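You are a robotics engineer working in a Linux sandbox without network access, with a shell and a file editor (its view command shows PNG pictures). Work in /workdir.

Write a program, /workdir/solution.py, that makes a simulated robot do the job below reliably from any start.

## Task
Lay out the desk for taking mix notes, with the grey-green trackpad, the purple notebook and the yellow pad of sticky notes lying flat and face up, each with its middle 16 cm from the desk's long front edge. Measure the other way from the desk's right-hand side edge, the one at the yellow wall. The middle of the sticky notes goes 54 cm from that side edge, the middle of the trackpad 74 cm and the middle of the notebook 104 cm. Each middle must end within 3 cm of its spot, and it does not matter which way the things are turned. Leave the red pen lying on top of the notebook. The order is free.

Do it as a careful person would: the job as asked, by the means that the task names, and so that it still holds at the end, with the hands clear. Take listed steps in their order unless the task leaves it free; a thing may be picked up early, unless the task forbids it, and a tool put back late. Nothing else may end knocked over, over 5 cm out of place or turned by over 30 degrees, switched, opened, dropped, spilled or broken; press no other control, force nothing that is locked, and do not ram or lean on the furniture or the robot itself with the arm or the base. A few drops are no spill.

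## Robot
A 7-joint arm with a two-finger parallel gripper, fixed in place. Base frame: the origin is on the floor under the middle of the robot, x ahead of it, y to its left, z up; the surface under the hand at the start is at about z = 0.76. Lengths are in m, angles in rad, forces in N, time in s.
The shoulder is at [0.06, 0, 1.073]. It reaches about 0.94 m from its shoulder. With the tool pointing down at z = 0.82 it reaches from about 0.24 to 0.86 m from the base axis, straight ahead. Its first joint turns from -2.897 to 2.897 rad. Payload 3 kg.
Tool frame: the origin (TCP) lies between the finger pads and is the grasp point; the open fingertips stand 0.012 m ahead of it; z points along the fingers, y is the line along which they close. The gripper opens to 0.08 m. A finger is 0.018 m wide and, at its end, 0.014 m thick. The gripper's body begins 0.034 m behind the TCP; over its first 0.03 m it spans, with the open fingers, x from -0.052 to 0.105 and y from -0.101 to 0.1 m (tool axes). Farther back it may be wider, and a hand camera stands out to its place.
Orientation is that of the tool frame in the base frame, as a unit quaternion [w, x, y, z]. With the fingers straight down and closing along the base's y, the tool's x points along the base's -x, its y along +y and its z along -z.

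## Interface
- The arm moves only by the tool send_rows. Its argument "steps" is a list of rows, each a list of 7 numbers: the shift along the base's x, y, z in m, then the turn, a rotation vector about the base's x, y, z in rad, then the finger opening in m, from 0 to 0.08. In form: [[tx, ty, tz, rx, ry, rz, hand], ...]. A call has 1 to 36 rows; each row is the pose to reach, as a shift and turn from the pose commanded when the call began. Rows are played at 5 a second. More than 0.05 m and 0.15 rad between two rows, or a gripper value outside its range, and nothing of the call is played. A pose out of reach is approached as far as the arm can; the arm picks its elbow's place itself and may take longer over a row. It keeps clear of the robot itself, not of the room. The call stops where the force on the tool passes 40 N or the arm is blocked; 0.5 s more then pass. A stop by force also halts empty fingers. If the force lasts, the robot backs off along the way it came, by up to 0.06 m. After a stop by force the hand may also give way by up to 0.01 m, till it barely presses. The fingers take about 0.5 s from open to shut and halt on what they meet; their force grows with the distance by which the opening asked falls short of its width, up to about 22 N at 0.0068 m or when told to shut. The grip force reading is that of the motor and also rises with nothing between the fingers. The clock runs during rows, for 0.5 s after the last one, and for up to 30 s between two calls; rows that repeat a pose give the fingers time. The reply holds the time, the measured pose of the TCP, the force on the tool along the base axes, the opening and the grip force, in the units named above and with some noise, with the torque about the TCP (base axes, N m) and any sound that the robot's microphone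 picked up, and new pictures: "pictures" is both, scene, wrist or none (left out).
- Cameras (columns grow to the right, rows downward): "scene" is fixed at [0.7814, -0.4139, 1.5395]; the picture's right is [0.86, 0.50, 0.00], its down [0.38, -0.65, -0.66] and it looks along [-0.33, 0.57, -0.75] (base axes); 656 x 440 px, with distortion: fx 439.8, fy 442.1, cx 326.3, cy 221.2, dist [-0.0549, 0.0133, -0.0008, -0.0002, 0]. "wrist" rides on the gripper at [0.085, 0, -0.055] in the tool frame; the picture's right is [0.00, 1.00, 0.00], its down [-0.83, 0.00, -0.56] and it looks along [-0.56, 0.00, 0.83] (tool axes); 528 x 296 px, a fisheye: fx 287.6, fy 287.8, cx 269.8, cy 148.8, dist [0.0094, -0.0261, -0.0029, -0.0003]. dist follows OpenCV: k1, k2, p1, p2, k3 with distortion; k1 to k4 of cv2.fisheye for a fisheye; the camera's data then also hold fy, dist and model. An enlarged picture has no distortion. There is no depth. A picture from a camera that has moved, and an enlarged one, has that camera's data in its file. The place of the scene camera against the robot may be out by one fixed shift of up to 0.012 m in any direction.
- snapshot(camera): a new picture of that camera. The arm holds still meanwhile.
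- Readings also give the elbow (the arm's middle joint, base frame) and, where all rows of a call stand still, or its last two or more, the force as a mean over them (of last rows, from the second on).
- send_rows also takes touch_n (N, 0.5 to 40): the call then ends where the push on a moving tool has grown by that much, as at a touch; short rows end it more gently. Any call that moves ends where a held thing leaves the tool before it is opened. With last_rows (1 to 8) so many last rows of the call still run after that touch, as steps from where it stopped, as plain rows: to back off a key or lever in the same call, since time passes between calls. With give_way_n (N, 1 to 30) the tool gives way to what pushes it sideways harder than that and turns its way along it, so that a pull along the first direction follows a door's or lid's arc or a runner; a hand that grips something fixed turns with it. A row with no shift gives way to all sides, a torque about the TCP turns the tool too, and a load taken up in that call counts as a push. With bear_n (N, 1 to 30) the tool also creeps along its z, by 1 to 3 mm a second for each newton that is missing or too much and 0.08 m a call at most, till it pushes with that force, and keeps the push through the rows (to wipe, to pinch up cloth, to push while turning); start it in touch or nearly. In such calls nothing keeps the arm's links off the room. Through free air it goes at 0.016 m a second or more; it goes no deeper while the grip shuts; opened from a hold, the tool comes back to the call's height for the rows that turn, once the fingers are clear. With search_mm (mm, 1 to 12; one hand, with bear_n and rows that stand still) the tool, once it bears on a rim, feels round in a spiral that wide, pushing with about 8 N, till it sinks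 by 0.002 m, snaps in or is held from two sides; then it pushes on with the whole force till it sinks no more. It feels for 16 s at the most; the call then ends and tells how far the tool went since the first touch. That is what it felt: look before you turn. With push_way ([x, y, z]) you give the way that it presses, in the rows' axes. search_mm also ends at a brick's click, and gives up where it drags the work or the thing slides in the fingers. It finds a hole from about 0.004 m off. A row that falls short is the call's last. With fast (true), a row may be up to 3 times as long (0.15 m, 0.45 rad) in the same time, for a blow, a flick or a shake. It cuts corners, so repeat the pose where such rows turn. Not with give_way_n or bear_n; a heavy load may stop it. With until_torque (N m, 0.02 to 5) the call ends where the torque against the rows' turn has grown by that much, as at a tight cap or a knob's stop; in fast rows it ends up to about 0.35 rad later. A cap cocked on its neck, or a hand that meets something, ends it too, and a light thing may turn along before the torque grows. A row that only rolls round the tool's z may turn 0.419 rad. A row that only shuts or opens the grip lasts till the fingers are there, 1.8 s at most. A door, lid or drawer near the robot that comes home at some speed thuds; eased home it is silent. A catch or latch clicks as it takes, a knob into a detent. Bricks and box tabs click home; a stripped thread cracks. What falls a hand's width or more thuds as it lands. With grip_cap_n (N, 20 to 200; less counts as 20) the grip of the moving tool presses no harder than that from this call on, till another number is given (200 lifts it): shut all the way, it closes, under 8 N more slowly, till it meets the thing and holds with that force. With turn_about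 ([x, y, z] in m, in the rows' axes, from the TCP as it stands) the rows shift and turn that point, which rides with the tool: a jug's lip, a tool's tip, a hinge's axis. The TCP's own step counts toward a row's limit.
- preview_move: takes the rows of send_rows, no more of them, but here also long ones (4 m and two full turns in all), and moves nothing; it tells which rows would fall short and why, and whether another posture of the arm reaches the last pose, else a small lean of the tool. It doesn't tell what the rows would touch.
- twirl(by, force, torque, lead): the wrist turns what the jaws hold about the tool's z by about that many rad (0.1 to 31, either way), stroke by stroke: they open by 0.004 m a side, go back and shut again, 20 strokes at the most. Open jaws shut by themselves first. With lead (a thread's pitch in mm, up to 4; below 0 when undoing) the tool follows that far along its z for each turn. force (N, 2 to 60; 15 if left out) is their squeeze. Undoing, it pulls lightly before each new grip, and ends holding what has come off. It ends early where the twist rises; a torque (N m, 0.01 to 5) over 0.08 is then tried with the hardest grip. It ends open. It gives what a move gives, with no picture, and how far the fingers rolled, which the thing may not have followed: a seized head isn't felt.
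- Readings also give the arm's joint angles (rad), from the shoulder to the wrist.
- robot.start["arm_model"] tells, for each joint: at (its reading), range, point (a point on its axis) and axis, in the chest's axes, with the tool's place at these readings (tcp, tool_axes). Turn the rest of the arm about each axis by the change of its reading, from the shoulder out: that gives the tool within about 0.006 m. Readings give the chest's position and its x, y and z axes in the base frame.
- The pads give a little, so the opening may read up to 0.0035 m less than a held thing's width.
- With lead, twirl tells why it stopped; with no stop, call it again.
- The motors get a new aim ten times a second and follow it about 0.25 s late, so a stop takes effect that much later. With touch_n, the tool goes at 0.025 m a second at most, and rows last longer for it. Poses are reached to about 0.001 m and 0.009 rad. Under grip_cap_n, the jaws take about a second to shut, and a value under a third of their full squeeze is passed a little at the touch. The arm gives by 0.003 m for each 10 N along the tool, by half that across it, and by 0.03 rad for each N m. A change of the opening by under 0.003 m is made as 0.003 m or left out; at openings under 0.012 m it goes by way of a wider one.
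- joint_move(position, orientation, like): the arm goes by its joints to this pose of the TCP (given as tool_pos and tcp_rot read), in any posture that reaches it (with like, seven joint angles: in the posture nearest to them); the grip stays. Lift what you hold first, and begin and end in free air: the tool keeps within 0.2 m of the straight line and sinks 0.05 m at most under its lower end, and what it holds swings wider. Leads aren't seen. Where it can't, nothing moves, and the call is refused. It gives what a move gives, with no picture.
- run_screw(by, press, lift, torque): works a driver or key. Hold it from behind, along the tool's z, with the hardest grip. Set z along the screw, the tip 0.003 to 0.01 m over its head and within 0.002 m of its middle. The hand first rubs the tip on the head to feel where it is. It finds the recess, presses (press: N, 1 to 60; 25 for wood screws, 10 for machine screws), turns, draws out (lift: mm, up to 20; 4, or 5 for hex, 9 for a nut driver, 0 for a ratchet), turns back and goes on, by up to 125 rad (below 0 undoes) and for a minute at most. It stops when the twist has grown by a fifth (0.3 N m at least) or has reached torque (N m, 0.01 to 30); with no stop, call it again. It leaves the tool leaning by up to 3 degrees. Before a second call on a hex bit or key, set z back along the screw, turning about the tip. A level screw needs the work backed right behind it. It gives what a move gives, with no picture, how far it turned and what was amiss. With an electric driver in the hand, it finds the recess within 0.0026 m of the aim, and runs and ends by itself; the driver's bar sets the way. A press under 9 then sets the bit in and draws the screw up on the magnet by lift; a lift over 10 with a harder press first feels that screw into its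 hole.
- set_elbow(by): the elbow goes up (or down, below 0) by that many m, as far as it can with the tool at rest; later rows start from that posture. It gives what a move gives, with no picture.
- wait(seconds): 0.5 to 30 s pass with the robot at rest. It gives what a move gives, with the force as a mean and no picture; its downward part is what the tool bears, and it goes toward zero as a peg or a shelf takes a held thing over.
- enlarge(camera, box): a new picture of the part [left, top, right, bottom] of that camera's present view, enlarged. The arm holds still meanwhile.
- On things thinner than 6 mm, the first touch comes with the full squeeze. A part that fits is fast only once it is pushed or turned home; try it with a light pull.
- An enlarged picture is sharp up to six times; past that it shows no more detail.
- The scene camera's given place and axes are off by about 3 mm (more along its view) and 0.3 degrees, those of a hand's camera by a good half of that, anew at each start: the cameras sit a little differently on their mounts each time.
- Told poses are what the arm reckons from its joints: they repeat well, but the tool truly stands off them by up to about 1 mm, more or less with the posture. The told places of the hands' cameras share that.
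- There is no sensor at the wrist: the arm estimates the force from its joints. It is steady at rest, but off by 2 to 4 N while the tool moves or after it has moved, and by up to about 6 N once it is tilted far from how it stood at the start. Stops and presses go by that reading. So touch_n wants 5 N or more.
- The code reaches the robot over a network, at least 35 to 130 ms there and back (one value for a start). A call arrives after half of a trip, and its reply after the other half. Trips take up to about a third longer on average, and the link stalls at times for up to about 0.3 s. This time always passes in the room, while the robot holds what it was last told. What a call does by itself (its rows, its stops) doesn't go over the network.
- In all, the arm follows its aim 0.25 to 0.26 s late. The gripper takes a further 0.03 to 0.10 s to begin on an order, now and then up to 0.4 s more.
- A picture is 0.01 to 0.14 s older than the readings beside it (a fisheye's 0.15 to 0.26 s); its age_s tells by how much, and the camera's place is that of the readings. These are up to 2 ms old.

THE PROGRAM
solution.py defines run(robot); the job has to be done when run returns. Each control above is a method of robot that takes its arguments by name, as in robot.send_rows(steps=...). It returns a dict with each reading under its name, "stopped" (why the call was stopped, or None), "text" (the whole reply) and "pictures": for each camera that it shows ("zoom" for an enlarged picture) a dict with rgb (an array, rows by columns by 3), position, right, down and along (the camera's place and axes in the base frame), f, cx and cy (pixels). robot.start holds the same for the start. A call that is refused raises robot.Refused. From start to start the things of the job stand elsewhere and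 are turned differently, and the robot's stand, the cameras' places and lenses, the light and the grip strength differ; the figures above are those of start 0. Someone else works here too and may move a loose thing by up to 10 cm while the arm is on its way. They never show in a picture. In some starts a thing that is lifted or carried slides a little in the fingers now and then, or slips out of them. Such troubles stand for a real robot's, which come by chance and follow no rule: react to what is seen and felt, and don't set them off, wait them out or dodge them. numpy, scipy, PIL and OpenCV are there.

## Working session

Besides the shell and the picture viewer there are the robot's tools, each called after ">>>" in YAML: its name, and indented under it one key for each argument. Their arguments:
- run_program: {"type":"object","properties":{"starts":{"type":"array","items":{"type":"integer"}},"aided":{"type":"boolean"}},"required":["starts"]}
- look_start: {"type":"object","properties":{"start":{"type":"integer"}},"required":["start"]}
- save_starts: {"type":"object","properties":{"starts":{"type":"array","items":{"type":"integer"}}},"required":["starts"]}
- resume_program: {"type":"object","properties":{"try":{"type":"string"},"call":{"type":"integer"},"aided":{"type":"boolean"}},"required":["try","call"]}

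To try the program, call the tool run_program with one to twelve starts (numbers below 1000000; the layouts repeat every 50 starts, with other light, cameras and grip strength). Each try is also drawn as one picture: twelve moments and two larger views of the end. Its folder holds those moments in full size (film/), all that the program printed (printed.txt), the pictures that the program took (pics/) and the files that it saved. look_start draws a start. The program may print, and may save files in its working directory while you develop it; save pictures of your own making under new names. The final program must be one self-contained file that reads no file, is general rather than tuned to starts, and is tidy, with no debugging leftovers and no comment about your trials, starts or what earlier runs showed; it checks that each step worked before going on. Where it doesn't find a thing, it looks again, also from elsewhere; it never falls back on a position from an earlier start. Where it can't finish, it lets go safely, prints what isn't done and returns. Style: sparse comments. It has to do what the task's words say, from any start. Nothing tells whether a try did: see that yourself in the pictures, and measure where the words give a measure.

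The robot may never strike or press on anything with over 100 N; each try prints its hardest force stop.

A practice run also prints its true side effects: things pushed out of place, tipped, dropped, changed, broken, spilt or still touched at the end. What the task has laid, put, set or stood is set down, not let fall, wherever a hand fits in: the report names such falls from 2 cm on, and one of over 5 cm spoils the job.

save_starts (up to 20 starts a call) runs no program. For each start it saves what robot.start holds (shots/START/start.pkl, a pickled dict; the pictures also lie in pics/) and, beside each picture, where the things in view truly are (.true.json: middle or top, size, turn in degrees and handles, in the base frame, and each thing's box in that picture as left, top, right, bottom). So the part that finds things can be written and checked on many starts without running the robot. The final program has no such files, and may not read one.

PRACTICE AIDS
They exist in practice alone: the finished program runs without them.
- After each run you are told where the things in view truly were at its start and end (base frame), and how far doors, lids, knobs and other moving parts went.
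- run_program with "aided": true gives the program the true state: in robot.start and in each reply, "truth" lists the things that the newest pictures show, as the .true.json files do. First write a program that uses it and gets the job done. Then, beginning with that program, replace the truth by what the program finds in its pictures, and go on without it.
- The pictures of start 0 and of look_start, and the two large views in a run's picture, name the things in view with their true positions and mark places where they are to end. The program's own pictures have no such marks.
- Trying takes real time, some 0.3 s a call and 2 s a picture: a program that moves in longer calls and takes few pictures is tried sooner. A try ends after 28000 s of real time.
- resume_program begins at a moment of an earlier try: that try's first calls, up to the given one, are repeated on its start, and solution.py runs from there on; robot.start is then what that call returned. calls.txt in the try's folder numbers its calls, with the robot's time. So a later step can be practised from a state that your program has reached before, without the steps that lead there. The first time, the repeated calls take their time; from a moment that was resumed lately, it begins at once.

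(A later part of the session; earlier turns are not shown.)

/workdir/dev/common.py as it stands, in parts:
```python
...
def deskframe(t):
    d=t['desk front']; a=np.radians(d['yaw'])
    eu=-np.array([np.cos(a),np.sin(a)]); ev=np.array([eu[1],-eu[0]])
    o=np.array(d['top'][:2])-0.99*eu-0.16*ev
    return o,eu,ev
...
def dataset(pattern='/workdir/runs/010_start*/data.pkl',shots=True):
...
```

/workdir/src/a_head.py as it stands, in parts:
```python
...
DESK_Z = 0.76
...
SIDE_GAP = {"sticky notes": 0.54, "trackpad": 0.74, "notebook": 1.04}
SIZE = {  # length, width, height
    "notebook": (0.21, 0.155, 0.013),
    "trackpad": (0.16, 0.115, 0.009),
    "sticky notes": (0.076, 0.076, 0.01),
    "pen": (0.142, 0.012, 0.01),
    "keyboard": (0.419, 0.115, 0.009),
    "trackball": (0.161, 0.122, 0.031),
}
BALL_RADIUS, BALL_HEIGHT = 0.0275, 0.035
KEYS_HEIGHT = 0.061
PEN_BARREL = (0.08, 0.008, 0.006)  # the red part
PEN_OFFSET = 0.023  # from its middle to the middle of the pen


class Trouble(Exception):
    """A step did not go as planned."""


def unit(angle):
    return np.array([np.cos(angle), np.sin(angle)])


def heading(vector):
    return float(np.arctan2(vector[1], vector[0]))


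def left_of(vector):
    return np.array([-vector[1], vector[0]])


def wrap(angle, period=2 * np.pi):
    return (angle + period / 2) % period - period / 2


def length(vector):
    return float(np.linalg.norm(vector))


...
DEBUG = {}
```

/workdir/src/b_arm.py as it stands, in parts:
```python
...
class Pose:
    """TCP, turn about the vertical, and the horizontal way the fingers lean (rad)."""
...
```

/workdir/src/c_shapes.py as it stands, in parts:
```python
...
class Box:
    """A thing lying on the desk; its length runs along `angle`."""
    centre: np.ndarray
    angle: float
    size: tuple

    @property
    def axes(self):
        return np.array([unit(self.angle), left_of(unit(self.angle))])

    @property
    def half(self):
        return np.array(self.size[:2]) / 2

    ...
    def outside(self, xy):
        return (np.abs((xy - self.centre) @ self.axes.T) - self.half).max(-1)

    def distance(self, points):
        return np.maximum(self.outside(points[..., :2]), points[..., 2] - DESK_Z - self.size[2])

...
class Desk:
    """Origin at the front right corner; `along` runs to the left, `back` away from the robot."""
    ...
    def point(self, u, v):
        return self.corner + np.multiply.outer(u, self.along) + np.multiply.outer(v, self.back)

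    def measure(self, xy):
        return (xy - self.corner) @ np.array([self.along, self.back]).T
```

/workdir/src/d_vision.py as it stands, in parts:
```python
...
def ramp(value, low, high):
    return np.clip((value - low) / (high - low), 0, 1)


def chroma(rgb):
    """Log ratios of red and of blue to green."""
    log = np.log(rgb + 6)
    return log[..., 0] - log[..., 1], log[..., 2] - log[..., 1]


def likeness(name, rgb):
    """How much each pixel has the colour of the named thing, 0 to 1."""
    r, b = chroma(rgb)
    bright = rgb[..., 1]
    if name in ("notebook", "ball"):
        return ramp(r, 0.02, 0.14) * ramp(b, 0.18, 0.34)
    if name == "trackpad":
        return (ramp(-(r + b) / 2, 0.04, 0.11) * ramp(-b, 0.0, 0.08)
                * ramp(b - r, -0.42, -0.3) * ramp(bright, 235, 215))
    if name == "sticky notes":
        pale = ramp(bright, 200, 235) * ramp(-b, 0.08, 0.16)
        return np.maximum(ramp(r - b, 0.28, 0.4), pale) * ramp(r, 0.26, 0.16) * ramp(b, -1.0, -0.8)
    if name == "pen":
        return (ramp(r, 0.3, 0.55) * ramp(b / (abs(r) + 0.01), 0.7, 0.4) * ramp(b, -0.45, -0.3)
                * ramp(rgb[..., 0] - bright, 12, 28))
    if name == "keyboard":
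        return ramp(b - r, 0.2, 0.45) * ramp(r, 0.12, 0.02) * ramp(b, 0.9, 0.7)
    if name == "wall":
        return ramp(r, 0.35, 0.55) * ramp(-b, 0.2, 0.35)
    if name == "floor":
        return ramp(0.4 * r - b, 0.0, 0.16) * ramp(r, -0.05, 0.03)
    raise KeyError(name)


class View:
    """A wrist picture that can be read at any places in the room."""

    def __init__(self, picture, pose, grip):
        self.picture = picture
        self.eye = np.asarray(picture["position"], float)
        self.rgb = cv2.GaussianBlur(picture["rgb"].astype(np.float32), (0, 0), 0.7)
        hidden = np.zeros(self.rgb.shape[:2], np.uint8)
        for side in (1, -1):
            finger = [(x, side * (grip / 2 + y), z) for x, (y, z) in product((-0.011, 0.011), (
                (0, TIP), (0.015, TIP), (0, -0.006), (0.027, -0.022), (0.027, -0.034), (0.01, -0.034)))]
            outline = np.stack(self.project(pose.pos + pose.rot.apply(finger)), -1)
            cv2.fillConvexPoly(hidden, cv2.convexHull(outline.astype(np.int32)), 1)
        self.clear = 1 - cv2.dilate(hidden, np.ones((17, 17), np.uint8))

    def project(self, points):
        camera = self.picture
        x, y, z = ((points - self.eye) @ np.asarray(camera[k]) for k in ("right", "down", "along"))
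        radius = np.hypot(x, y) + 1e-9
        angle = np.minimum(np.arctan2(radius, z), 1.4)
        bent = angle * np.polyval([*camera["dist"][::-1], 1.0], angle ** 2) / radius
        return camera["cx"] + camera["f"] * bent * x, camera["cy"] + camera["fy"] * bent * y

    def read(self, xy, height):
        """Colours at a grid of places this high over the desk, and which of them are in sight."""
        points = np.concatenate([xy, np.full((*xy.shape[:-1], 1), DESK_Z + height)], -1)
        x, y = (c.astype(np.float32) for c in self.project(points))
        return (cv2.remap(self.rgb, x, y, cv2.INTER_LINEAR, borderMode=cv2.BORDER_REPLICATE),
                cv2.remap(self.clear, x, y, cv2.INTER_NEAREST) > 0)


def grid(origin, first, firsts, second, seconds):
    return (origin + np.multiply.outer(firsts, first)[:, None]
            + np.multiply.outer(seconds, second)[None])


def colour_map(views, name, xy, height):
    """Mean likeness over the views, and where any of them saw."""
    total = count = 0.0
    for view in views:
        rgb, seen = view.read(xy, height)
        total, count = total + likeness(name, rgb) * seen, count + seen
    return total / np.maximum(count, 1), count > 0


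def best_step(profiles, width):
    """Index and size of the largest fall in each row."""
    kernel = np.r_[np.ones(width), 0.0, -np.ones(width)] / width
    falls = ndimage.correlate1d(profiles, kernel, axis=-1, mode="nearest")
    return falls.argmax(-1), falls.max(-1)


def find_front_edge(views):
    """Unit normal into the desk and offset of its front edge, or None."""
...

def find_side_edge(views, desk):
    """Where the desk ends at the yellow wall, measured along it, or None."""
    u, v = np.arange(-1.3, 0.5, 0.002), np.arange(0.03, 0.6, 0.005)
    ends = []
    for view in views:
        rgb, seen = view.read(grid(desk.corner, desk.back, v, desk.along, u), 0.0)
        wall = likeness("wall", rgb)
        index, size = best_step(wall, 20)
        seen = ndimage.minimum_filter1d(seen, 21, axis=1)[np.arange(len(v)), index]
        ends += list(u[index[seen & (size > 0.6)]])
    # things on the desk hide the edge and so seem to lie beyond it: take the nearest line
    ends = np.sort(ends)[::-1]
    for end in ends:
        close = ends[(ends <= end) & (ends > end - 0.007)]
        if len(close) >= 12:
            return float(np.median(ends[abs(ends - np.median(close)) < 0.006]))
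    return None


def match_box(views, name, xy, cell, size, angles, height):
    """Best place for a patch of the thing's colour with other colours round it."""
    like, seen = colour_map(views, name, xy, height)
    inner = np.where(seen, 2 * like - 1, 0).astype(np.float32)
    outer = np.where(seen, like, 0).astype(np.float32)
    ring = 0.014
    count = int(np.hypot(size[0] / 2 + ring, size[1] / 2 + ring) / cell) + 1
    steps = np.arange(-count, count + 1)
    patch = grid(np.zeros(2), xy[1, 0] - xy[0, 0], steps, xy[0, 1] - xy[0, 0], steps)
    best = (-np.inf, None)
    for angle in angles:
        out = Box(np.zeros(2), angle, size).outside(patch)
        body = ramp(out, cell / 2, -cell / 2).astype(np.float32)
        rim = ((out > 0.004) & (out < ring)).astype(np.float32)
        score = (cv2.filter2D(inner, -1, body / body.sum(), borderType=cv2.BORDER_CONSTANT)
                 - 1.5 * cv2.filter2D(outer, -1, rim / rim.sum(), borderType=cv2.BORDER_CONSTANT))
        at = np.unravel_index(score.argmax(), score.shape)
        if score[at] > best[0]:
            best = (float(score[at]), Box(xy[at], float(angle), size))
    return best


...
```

```bash
cd /workdir && cp -r src src_old && python3 - <<'E'
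import re
h=open('src/a_head.py').read()
a=h.index('SIZE = {'); b=h.index('class Trouble')
h=h[:a]+'''SIZE = {  # length, width, height
    "notebook": (0.21, 0.155, 0.013),
    "trackpad": (0.16, 0.115, 0.009),
    "sticky notes": (0.076, 0.076, 0.01),
    "pen": (0.142, 0.012, 0.01),
    "keyboard": (0.419, 0.115, 0.007),
    "ball": (0.046, 0.046, 0.044),
}
PEN_BARREL = (0.08, 0.008, 0.006)  # the red part
PEN_OFFSET = 0.023  # from its middle to the middle of the pen
BALL_RADIUS, BALL_HEIGHT = 0.0275, 0.035
TRACKBALL = (0.155, 0.106, 0.031)  # the ball's housing without its low flanks
SYNTH = (0.4, 1.2, 0.062)


'''+h[b:]
open('src/a_head.py','w').write(h)

s=open('src/c_shapes.py').read()
s=s.replace('''    """A thing lying on the desk; its length runs along `angle`."""
    centre: np.ndarray
    angle: float
    size: tuple
''','''    """A thing lying `base` over the desk; its length runs along `angle`."""
    centre: np.ndarray
    angle: float
    size: tuple
    base: float = 0.0

    @property
    def top(self):
        return self.base + self.size[2]
''').replace("points[..., 2] - DESK_Z - self.size[2])","points[..., 2] - DESK_Z - self.top)")
open('src/c_shapes.py','w').write(s)

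v=open('src/d_vision.py').read()
a=v.index('def likeness'); b=v.index('class View')
v=v[:a]+'''def likeness(name, rgb):
    """How much each pixel has the colour of the named thing, 0 to 1."""
    r, b = chroma(rgb)
    bright = rgb[..., 1]
    if name in ("notebook", "ball"):
        return ramp(r, 0.06, 0.22) * ramp(b, 0.12, 0.34)
    if name == "trackpad":
        return (ramp(-(r + b) / 2, 0.02, 0.18) * ramp(-b, 0.0, 0.16)
                * ramp(b - r, -0.52, -0.4) * ramp(bright, 235, 215))
    if name == "sticky notes":
        pale = ramp(bright, 200, 235) * ramp(-b, 0.1, 0.2)
        return np.maximum(ramp(r - b, 0.35, 0.5), pale) * ramp(r, 0.32, 0.22) * ramp(b, -1.1, -0.9)
    if name == "pen":
        return (ramp(r, 0.3, 0.55) * ramp(b / (abs(r) + 0.01), 0.7, 0.4) * ramp(b, -0.5, -0.35)
                * ramp(rgb[..., 0] - bright, 12, 28))
    if name == "keyboard":
        frame = ramp(b - r, 0.2, 0.45) * ramp(r, 0.1, 0.0)
        return cv2.morphologyEx(frame, cv2.MORPH_CLOSE, np.ones((15, 15), np.uint8))
    if name == "wall":
        return ramp(r, 0.35, 0.55) * ramp(-b, 0.2, 0.35)
    if name == "floor":
        return ramp(0.4 * r - b, 0.0, 0.16) * ramp(r, -0.05, 0.03)
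    raise KeyError(name)


'''+v[b:]
v=v.replace('''        hidden = np.zeros(self.rgb''','''        self.maps = {}
        hidden = np.zeros(self.rgb''')
a=v.index('    def read(self'); b=v.index('def grid(')
v=v[:a]+'''    def balanced(self, gains):
        self.rgb, self.maps = self.rgb * np.float32(gains), {}
        return self

    def read(self, xy, height, name=None):
        """Colour, or likeness to a thing, at a grid of places, and which of them are in sight."""
        if name and name not in self.maps:
            self.maps[name] = likeness(name, self.rgb)
        points = np.concatenate([xy, np.full((*xy.shape[:-1], 1), DESK_Z + height)], -1)
        x, y = (c.astype(np.float32) for c in self.project(points))
        image = self.maps[name] if name else self.rgb
        return (cv2.remap(image, x, y, cv2.INTER_LINEAR, borderMode=cv2.BORDER_REPLICATE),
                cv2.remap(self.clear, x, y, cv2.INTER_NEAREST) > 0)


'''+v[b:]
v=v.replace('''        rgb, seen = view.read(xy, height)
        total, count = total + likeness(name, rgb) * seen, count + seen''','''        like, seen = view.read(xy, height, name)
        total, count = total + like * seen, count + seen''')
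a=v.index('def find_side_edge')
v=v[:a]+'''def find_side_edge(views, desk):
    """Where the desk ends at the yellow wall, measured along it, or None."""
    u, v = np.arange(-1.3, 0.5, 0.002), np.arange(0.03, 0.6, 0.005)
    xy = grid(desk.corner, desk.back, v, desk.along, u)
    ends = []
    for view in views:
        wall, seen = view.read(xy, 0.0, "wall")
        index, size = best_step(wall, 20)
        good = ndimage.minimum_filter1d(seen, 21, axis=1)[np.arange(len(v)), index] & (size > 0.6)
        # the wall's colour bleeds into the dark desk; its brightness ends more sharply
        red = view.read(xy, 0.0)[0][..., 0] * (np.arange(len(u)) >= 0)
        falls = ndimage.correlate1d(red, [1, 1, 1, 0, -1, -1, -1], axis=1)
        falls[abs(u - u[index, None] + 0.004) > 0.016] = -np.inf
        ends += list(u[falls.argmax(1)[good]])
    # things on the desk hide the edge and so seem to lie beyond it: take the nearest line
    ends = np.sort(ends)[::-1]
    for end in ends:
        close = ends[(ends <= end) & (ends > end - 0.007)]
        if len(close) >= 12:
            return float(np.median(ends[abs(ends - np.median(close)) < 0.006]))
    return None


def white_balance(views, desk):
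    """Gains that make the desk's top grey."""
    xy = grid(desk.corner, desk.along, np.arange(0.4, 1.4, 0.01),
              desk.back, np.arange(0.03, 0.33, 0.01))
    r, b = chroma(np.vstack([rgb[seen] for rgb, seen in (view.read(xy, 0.0) for view in views)]))
    return np.exp([-np.median(r), 0.0, -np.median(b)])


def find_synth(view, desk):
    """The synthesiser, from the front of its white keys, or None."""
    u, v = np.arange(0.5, 1.2, 0.004), np.arange(0.7, 0.3, -0.001)
    rgb, seen = view.read(grid(desk.corner, desk.along, u, desk.back, v), SYNTH[2])
    index, size = best_step(np.log(rgb.min(-1) + 30), 12)
    seen = ndimage.minimum_filter1d(seen, 25, axis=1)[np.arange(len(u)), index]
    fronts = v[index[seen & (size > 0.7)]]
    if len(fronts) < 25 or (abs(fronts - np.median(fronts)) < 0.005).mean() < 0.6:
        return None
    return Box(desk.point(1.0, np.median(fronts) + SYNTH[0] / 2), heading(desk.back), SYNTH)


def match_box(views, name, xy, size, angles, height):
    """Score and place of the best patch of the thing's colour with other colours round it."""
    like, seen = colour_map(views, name, xy, height)
    votes = ((like - 0.25) * seen).astype(np.float32)
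    cell, ring = length(xy[1, 0] - xy[0, 0]), 0.014
    count = int(np.hypot(size[0] / 2 + ring, size[1] / 2 + ring) / cell) + 1
    steps = np.arange(-count, count + 1)
    patch = grid(np.zeros(2), xy[1, 0] - xy[0, 0], steps, xy[0, 1] - xy[0, 0], steps)
    best = (-np.inf, None)
    for angle in angles:
        out = Box(np.zeros(2), angle, size).outside(patch)
        body = ramp(out, cell / 2, -cell / 2)
        inner, outer = body * (out > -ring), ramp(out, 0.0, 0.005) * (out < ring)
        kernel = 0.5 * body / body.sum() + inner / inner.sum() - outer / outer.sum()
        score = cv2.filter2D(votes, -1, kernel.astype(np.float32), borderType=cv2.BORDER_CONSTANT)
        at = np.unravel_index(score.argmax(), score.shape)
        if score[at] > best[0]:
            best = (float(score[at]), Box(xy[at], float(angle), size))
    return best


def edge_marks(view, name, box, reach):
    """For each side, the places where the thing's colour ends, and how many could be seen."""
    across = np.arange(-reach, reach, 0.0005)
    found = []
    for normal, offset, half in box.sides():
        middle = box.centre + offset * normal
        along = np.arange(-max(half - 0.008, 0.001), max(half - 0.008, 0.001), 0.001)
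        xy = grid(middle, left_of(normal), along, normal, across)
        faces_eye = (view.eye[:2] - middle) @ normal > 0
        like, seen = view.read(xy, box.top - faces_eye * min(box.size[2] / 2, 0.005), name)
        index, size = best_step(cv2.blur(like, (1, 7)), 8)
        good = np.flatnonzero(seen.all(1) & (size > 0.2))
        found.append((xy[good, index[good]], int(seen.all(1).sum())))
    return found


def still_there(view, name, box):
    """Whether the thing has its outline at the box, as far as the view shows it."""
    if name == "pen":
        box = Box(box.centre - PEN_OFFSET * unit(box.angle), box.angle, PEN_BARREL, box.base)
    counts = np.array([(len(marks), seen) for marks, seen in edge_marks(view, name, box, 0.008)])
    return all(seen < 25 or good > 0.4 * seen for good, seen in counts.reshape(2, 2, 2).sum(1))


def fit_outline(view, name, box):
    """The box moved onto the edges seen in one view, or None if too few are seen."""
    for reach in (0.014, 0.008):
        marks = [marks[::3] for marks, _ in edge_marks(view, name, box, reach)]
        sides = np.repeat(np.arange(4), [len(m) for m in marks])
        if np.bincount(sides // 2, minlength=2).min() < 6:
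            return None
        marks = np.vstack(marks)
        turns = np.array([0, np.pi, np.pi / 2, -np.pi / 2])[sides]

        def misfit(p):
            off = ((marks - p[:2]) * unit(p[2] + turns).T).sum(1) - box.half[sides // 2] - p[3]
            return np.r_[off, 2 * p[3]]

        p = least_squares(misfit, [*box.centre, box.angle, 0.0], loss="soft_l1", f_scale=0.001).x
        box = Box(p[:2], float(p[2]), box.size)
    return box if still_there(view, name, box) else None


def fit_pen(view, barrel):
    """The whole pen from its red barrel; the dark grip and the point lie beyond one end."""
    along, across = np.arange(-0.11, 0.11, 0.001), np.arange(-0.014, 0.0141, 0.001)
    centre, angle = barrel.centre, barrel.angle
    for _ in range(3):
        xy = grid(centre, unit(angle), along, left_of(unit(angle)), across)
        rgb, seen = view.read(xy, barrel.top)
        weight = likeness("pen", rgb) * seen * (abs(along) < 0.06)[:, None]
        width = weight.sum(1)
        rows = np.flatnonzero(width > 0.4 * np.median(width[abs(along) < 0.035]) + 0.5)
        if len(rows) < 45 or not seen[rows[0] - 4:rows[-1] + 5, len(across) // 2].all():
            return None
        slope, shift = np.polyfit(along[rows], weight[rows] @ across / width[rows], 1)
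        middle = along[rows[[0, -1]]].mean()
        centre = centre + middle * unit(angle) + (shift + slope * middle) * left_of(unit(angle))
        angle += np.arctan(slope)
    shade = np.log(rgb.sum(-1) + 20)
    flanks = shade[:, :4].mean(1, keepdims=True), shade[:, -4:].mean(1, keepdims=True)
    core = shade[:, abs(across) < 0.0045]
    ridge = np.maximum(core - np.maximum(*flanks), np.minimum(*flanks) - core).clip(0).max(1)
    ridge = np.minimum(ridge, 0.5) * seen.all(1)
    ahead, behind = (ridge[abs(side * along - 0.074) < 0.02].mean() for side in (1, -1))
    if behind > ahead:
        angle += np.pi
    return Box(centre + PEN_OFFSET * unit(angle), float(wrap(angle)), SIZE["pen"], barrel.base)


def find_thing(views, name, desk, near=None, supports=()):
    """The named thing, anywhere on the desk's front part or round a given place, or None."""
    size = PEN_BARREL if name == "pen" else SIZE[name]
    cell = 0.003 if name == "pen" else 0.004
    angles = np.arange(0, np.pi, 0.08)
    if name in ("keyboard", "ball"):
        angles = heading(desk.along) + np.arange(-0.2, 0.21, 0.05)
    if near is None:
        u, v = np.arange(0.36, 1.65, cell), np.arange(-0.05, 0.56, cell)
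    else:
        reach = size[0] / 2 + 0.14
        u, v = (np.arange(c - reach, c + reach, cell) for c in desk.measure(near))
    xy = grid(desk.corner, desk.along, u, desk.back, v)
    score, box = match_box(views, name, xy, size, angles, size[2])
    DEBUG[name] = score
    if score < (0.4 if name == "trackpad" else 0.55):
        return None
    box.base = max([s.top for s in supports if s.outside(box.centre) < 0], default=0.0)
    for view in sorted(views, key=lambda view: length(view.eye[:2] - box.centre)):
        fitted = fit_pen(view, box) if name == "pen" else fit_outline(view, name, box)
        if fitted is not None:
            return fitted
    return None
'''
v=v.replace("[0][..., 0] * (np.arange(len(u)) >= 0)","[0][..., 0]")
open('src/d_vision.py','w').write(v)
E
cat > dev/evalv.py <<'E'
import os; os.environ['OMP_NUM_THREADS']=os.environ['OPENBLAS_NUM_THREADS']='1'
from common import *
import collections,time
src=''.join(open(f).read() for f in sorted(glob.glob('/workdir/src/*.py')))
M=type(sys)('M'); sys.modules['M']=M; exec(compile(src,'/tmp/src.py','exec'),M.__dict__); open('/tmp/src.py','w').write(src)
np.set_printoptions(precision=1,suppress=True,linewidth=200)
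def mk(v): return M.View(v['pic'],M.Pose(v['pos'],v['yaw'],v['lean']),v['grip'])
def err(box,t,n,desk):
    if box is None: return None
    e=(box.centre-t[n]['centre'][:2])@np.array([desk.along,desk.back]).T*1000
    per={'pen':360,'sticky notes':90,'ball':90}.get(n,180)
    a=np.degrees(box.angle)-t[n]['yaw']-(90 if n=='notebook' else 0)
    return np.r_[e,(a+per/2)%per-per/2]
def addkb(t):
    o,eu,ev=deskframe(t); t['keyboard']=dict(centre=o+1.028*eu+0.425*ev,yaw=t['desk front']['yaw'])
    t['ball']=dict(centre=o+0.575*eu+0.393*ev,yaw=t['desk front']['yaw'])
if __name__=='__main__':
  D=dataset(shots=False); by=collections.defaultdict(list)
  for v in D: by[v['s']].append(v)
  for s,vs in by.items():
    t=vs[0]['truth']; o,eu,ev=deskframe(t); desk=M.Desk(o,ev); addkb(t)
    V=[mk(v) for v in vs]; t0=time.time()
    out=f'{s}: '
    n,d=M.find_front_edge(V[:3]); out+=f'front {np.array([(d-(o+u*eu)@n)*1000 for u in (0.54,1.04)])} '
    rough=M.Desk(n*d,n); f=lambda x: None if x is None else round(1000*desk.measure(rough.point(x,0.16))[0],1)
    out+=f' side {f(M.find_side_edge(V[:3],rough))} {f(M.find_side_edge(V[3:4],rough))} {time.time()-t0:.1f}s'
    g=M.white_balance(V[:3],desk); V=[W.balanced(g) for W in V]
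    sy=M.find_synth(V[4],desk); print(out,'synth',sy and round(desk.measure(sy.centre)[1]-0.2,4))
    for n in('notebook','trackpad','sticky notes','pen','keyboard','ball'):
        out=f'   {n:13s}'; t0=time.time()
        b=M.find_thing(V[:3],n,desk); out+=f' survey {err(b,t,n,desk)} {M.DEBUG[n]:.2f} {time.time()-t0:.1f}s'
        for v,W in zip(vs,V):
            if v['tag']==n or (n in('keyboard','trackpad','ball') and v['tag']=='gear'):
                b=M.find_thing([W],n,desk,np.array(t[n]['centre'][:2])); out+=f' | {err(b,t,n,desk)} {M.DEBUG[n]:.2f}'
        print(out)
E
cd dev && time python3 evalv.py
```

```text
0: front [0.3 2.7]  side -0.5 5.5 0.5s synth 0.478
   notebook      survey [-6.8  2.2  0.1] 1.21 0.6s | [-4.8  1.8  0.6] 0.95
   trackpad      survey [-1.7  0.5  0.5] 1.01 0.8s | [-1.8 -1.5  0.5] 0.76 | [-1.  -1.1  0.4] 0.84 | [-2.  -0.1  0. ] 0.63
   sticky notes  survey [-2.2 -1.  -0.4] 1.20 0.8s | [-1.7 -1.4 -0.8] 1.33
   pen           survey [-2.5 -3.1 -0.3] 1.23 1.2s | [-0.3 -2.8  0.4] 1.29
   keyboard      survey [0.6 0.7 1.2] 0.73 0.3s | [ 1.7 -2.3  0.7] 0.78
   ball          survey [-1.8 -3.6 -4.1] 1.04 0.2s | [-0.  -2.6 -6.6] 1.09
11: front [0.4 0.6]  side 1.9 11.9 0.4s synth 0.477
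   notebook      survey None 0.36 0.8s | [-2.7  0.9 -0.2] 1.23
   trackpad      survey [-0.2 -1.4 -0.3] 0.82 0.8s | [-0.6 -2.2 -1.9] 0.52 | [ 0.2 -2.2 -1. ] 0.54 | [-1.7 -2.  -1.2] 0.53
   sticky notes  survey [-0.4 -1.6  1.3] 1.24 0.7s | [-0.7  0.2  0.3] 1.29
   pen           survey [-1.1 -3.8 -0. ] 1.26 1.2s | [-0.7 -3.2 -0.3] 1.29
   keyboard      survey [ 1.5 -7.5  0.9] 0.68 0.3s | [ 3.8 -4.4  1.2] 0.67
   ball          survey [ 0.8 -4.5 -4.4] 1.05 0.3s | [ 3.6 -4.3  1.1] 1.09
18: front [2.5 3.2]  side -0.6 -0.6 0.4s synth 0.475
   notebook      survey [-8.5 -4.   0.5] 1.14 1.0s | [-6.   1.   0.1] 1.19
   trackpad      survey [-3.3 -2.1  0.9] 1.05 1.0s | [-1.7 -0.9 -0.1] 0.92 | [-1.1 -0.8  0.3] 1.03 | [-1.7  0.4  0.1] 0.76
   sticky notes  survey [-2.4 -3.1  0.8] 1.13 0.8s | [-1.8 -2.5 -0.2] 1.29
   pen           survey [-4.8 -1.7  0.1] 1.24 1.2s | [-3.5 -2.1 -0.3] 1.30
   keyboard      survey [ 1.  -1.8  0.7] 0.77 0.4s | [-0.6 -2.8  0.7] 0.75
   ball          survey [  2.2  -6.7 -14.8] 0.96 0.3s | [ 2.1 -4.  -9.4] 1.05
20: front [-2.2 -0.5]  side 7.9 3.9 0.4s synth 0.476
   notebook      survey [ 0.1 -1.2 -1.2] 1.06 1.0s | [-4.3  0.3  0.1] 1.22
   trackpad      survey [-1.7 -4.8 -0.7] 1.01 1.0s | [-0.8 -2.4 -0.6] 0.67 | [-0.2 -2.2 -0.4] 0.64 | [-3.2 -1.9 -0.8] 0.64
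   sticky notes  survey [ 3.1 -3.  -0.2] 1.11 0.9s | [ 0.9 -1.8 -1. ] 1.33
   pen           survey [-3.1 -2.5 -1.9] 1.24 1.3s | [-1.5  0.4 -0.5] 1.29
   keyboard      survey [-0.5 -5.8  0.8] 0.61 0.4s | [ 4.1 -3.9  0.9] 0.84
   ball          survey [ 2.  -9.6 -4.2] 1.04 0.3s | [  2.6  -3.7 -10.3] 1.05
23: front [-1.3 -1. ]  side -2.3 3.7 0.4s synth 0.474
   notebook      survey None 0.17 0.9s | [-5.3 -0.5  0.2] 1.28
   trackpad      survey [-0.9 -3.1  0.6] 0.86 1.0s | [ 2.5 -3.5 -0. ] 0.65 | [ 0.6 -3.2  0.3] 0.69 | [-3.4 -1.9  0.4] 0.55
   sticky notes  survey [-1.  -3.1 -0. ] 1.20 0.8s | [-0.3 -2.5 -0.4] 1.27
   pen           survey [ 1.5 -0.2  0. ] 1.23 1.3s | [2.  0.3 0. ] 1.23
   keyboard      survey [ 2.4 -3.8  1.3] 0.90 0.4s | [ 4.6 -6.   0.9] 0.76
   ball          survey [-1.3 -3.7 -6.6] 1.04 0.3s | [  4.8  -5.5 -12. ] 1.07
6: front [2.2 0.5]  side -7.7 6.3 0.5s synth 0.474
   notebook      survey [-6.  -2.4 -0.3] 1.13 1.1s | [-3.6  0.4  0.3] 1.09
   trackpad      survey [-0.2 -0.7 -0.4] 1.08 1.3s | [ 0.2 -1.6 -0.7] 0.81 | [-0.4 -0.7 -0.5] 0.86 | [-1.4  2.3 -0.9] 0.74
   sticky notes  survey [-1.9 -0.3  0.2] 1.03 1.1s | [ 1.1 -2.4  0.3] 1.33
   pen           survey [-2.6 -2.2  1. ] 1.19 1.4s | [-2.3 -2.   0.1] 1.24
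   keyboard      survey [ 5.1 -1.5  1.1] 0.74 0.4s | [ 4.4 -3.5  0.9] 0.79
   ball          survey [  5.5 -11.3 -32.1] 0.86 0.3s | [  4.1  -4.8 -12.1] 1.02
8: front [1.2 0.8]  side 0.4 2.4 0.5s synth 0.477
   notebook      survey [-7.6 -2.7 -0.3] 1.17 1.1s | [-4.7  1.2  0.5] 1.09
   trackpad      survey [-4.7  0.2  0.1] 0.98 1.3s | [-3.2 -1.2 -0. ] 0.75 | [-2.3 -0.8  0.1] 0.85 | [-2.5 -0.9  0.5] 0.59
   sticky notes  survey [-2.2 -3.6  0.3] 1.15 1.1s | [-2.  -2.8 -0.2] 1.33
   pen           survey [ 0.7 -0.3  0.2] 1.22 1.4s | [0.9 0.  0.2] 1.29
   keyboard      survey [-1.1 -3.4  1.5] 0.75 0.4s | [ 0.7 -2.6  0.4] 0.65
   ball          survey [666.9 -40.9  -2.5] 0.91 0.3s | [ 0.2 -2.1  3.1] 1.09
9: front [1.2 1.9]  side -4.7 1.3 0.5s synth 0.479
   notebook      survey None 0.14 0.7s | [-4.   0.8 -0.1] 1.28
   trackpad      survey [-0.5  0.3  0.8] 0.93 1.0s | [-1.1 -0.8  0.3] 0.72 | [ 0.7 -0.1 -0.3] 0.72 | [-2.4 -1.5  0.4] 0.55
   sticky notes  survey [-1.4 -1.   0.1] 1.23 0.9s | [-0.5 -0.2 -0. ] 1.29
   pen           survey [-0.2  2.3 -1.4] 1.26 1.1s | [ 0.5  2.5 -0.7] 1.29
   keyboard      survey [2.3 2.3 1. ] 0.85 0.3s | [ 4.6 -1.4  0.7] 0.81
   ball          survey [-0.5 -0.4 -5.2] 1.06 0.3s | [ 0.9 -2.1 -6.3] 1.09
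real	1m10.184s
user	1m7.664s
sys	0m2.382s
```

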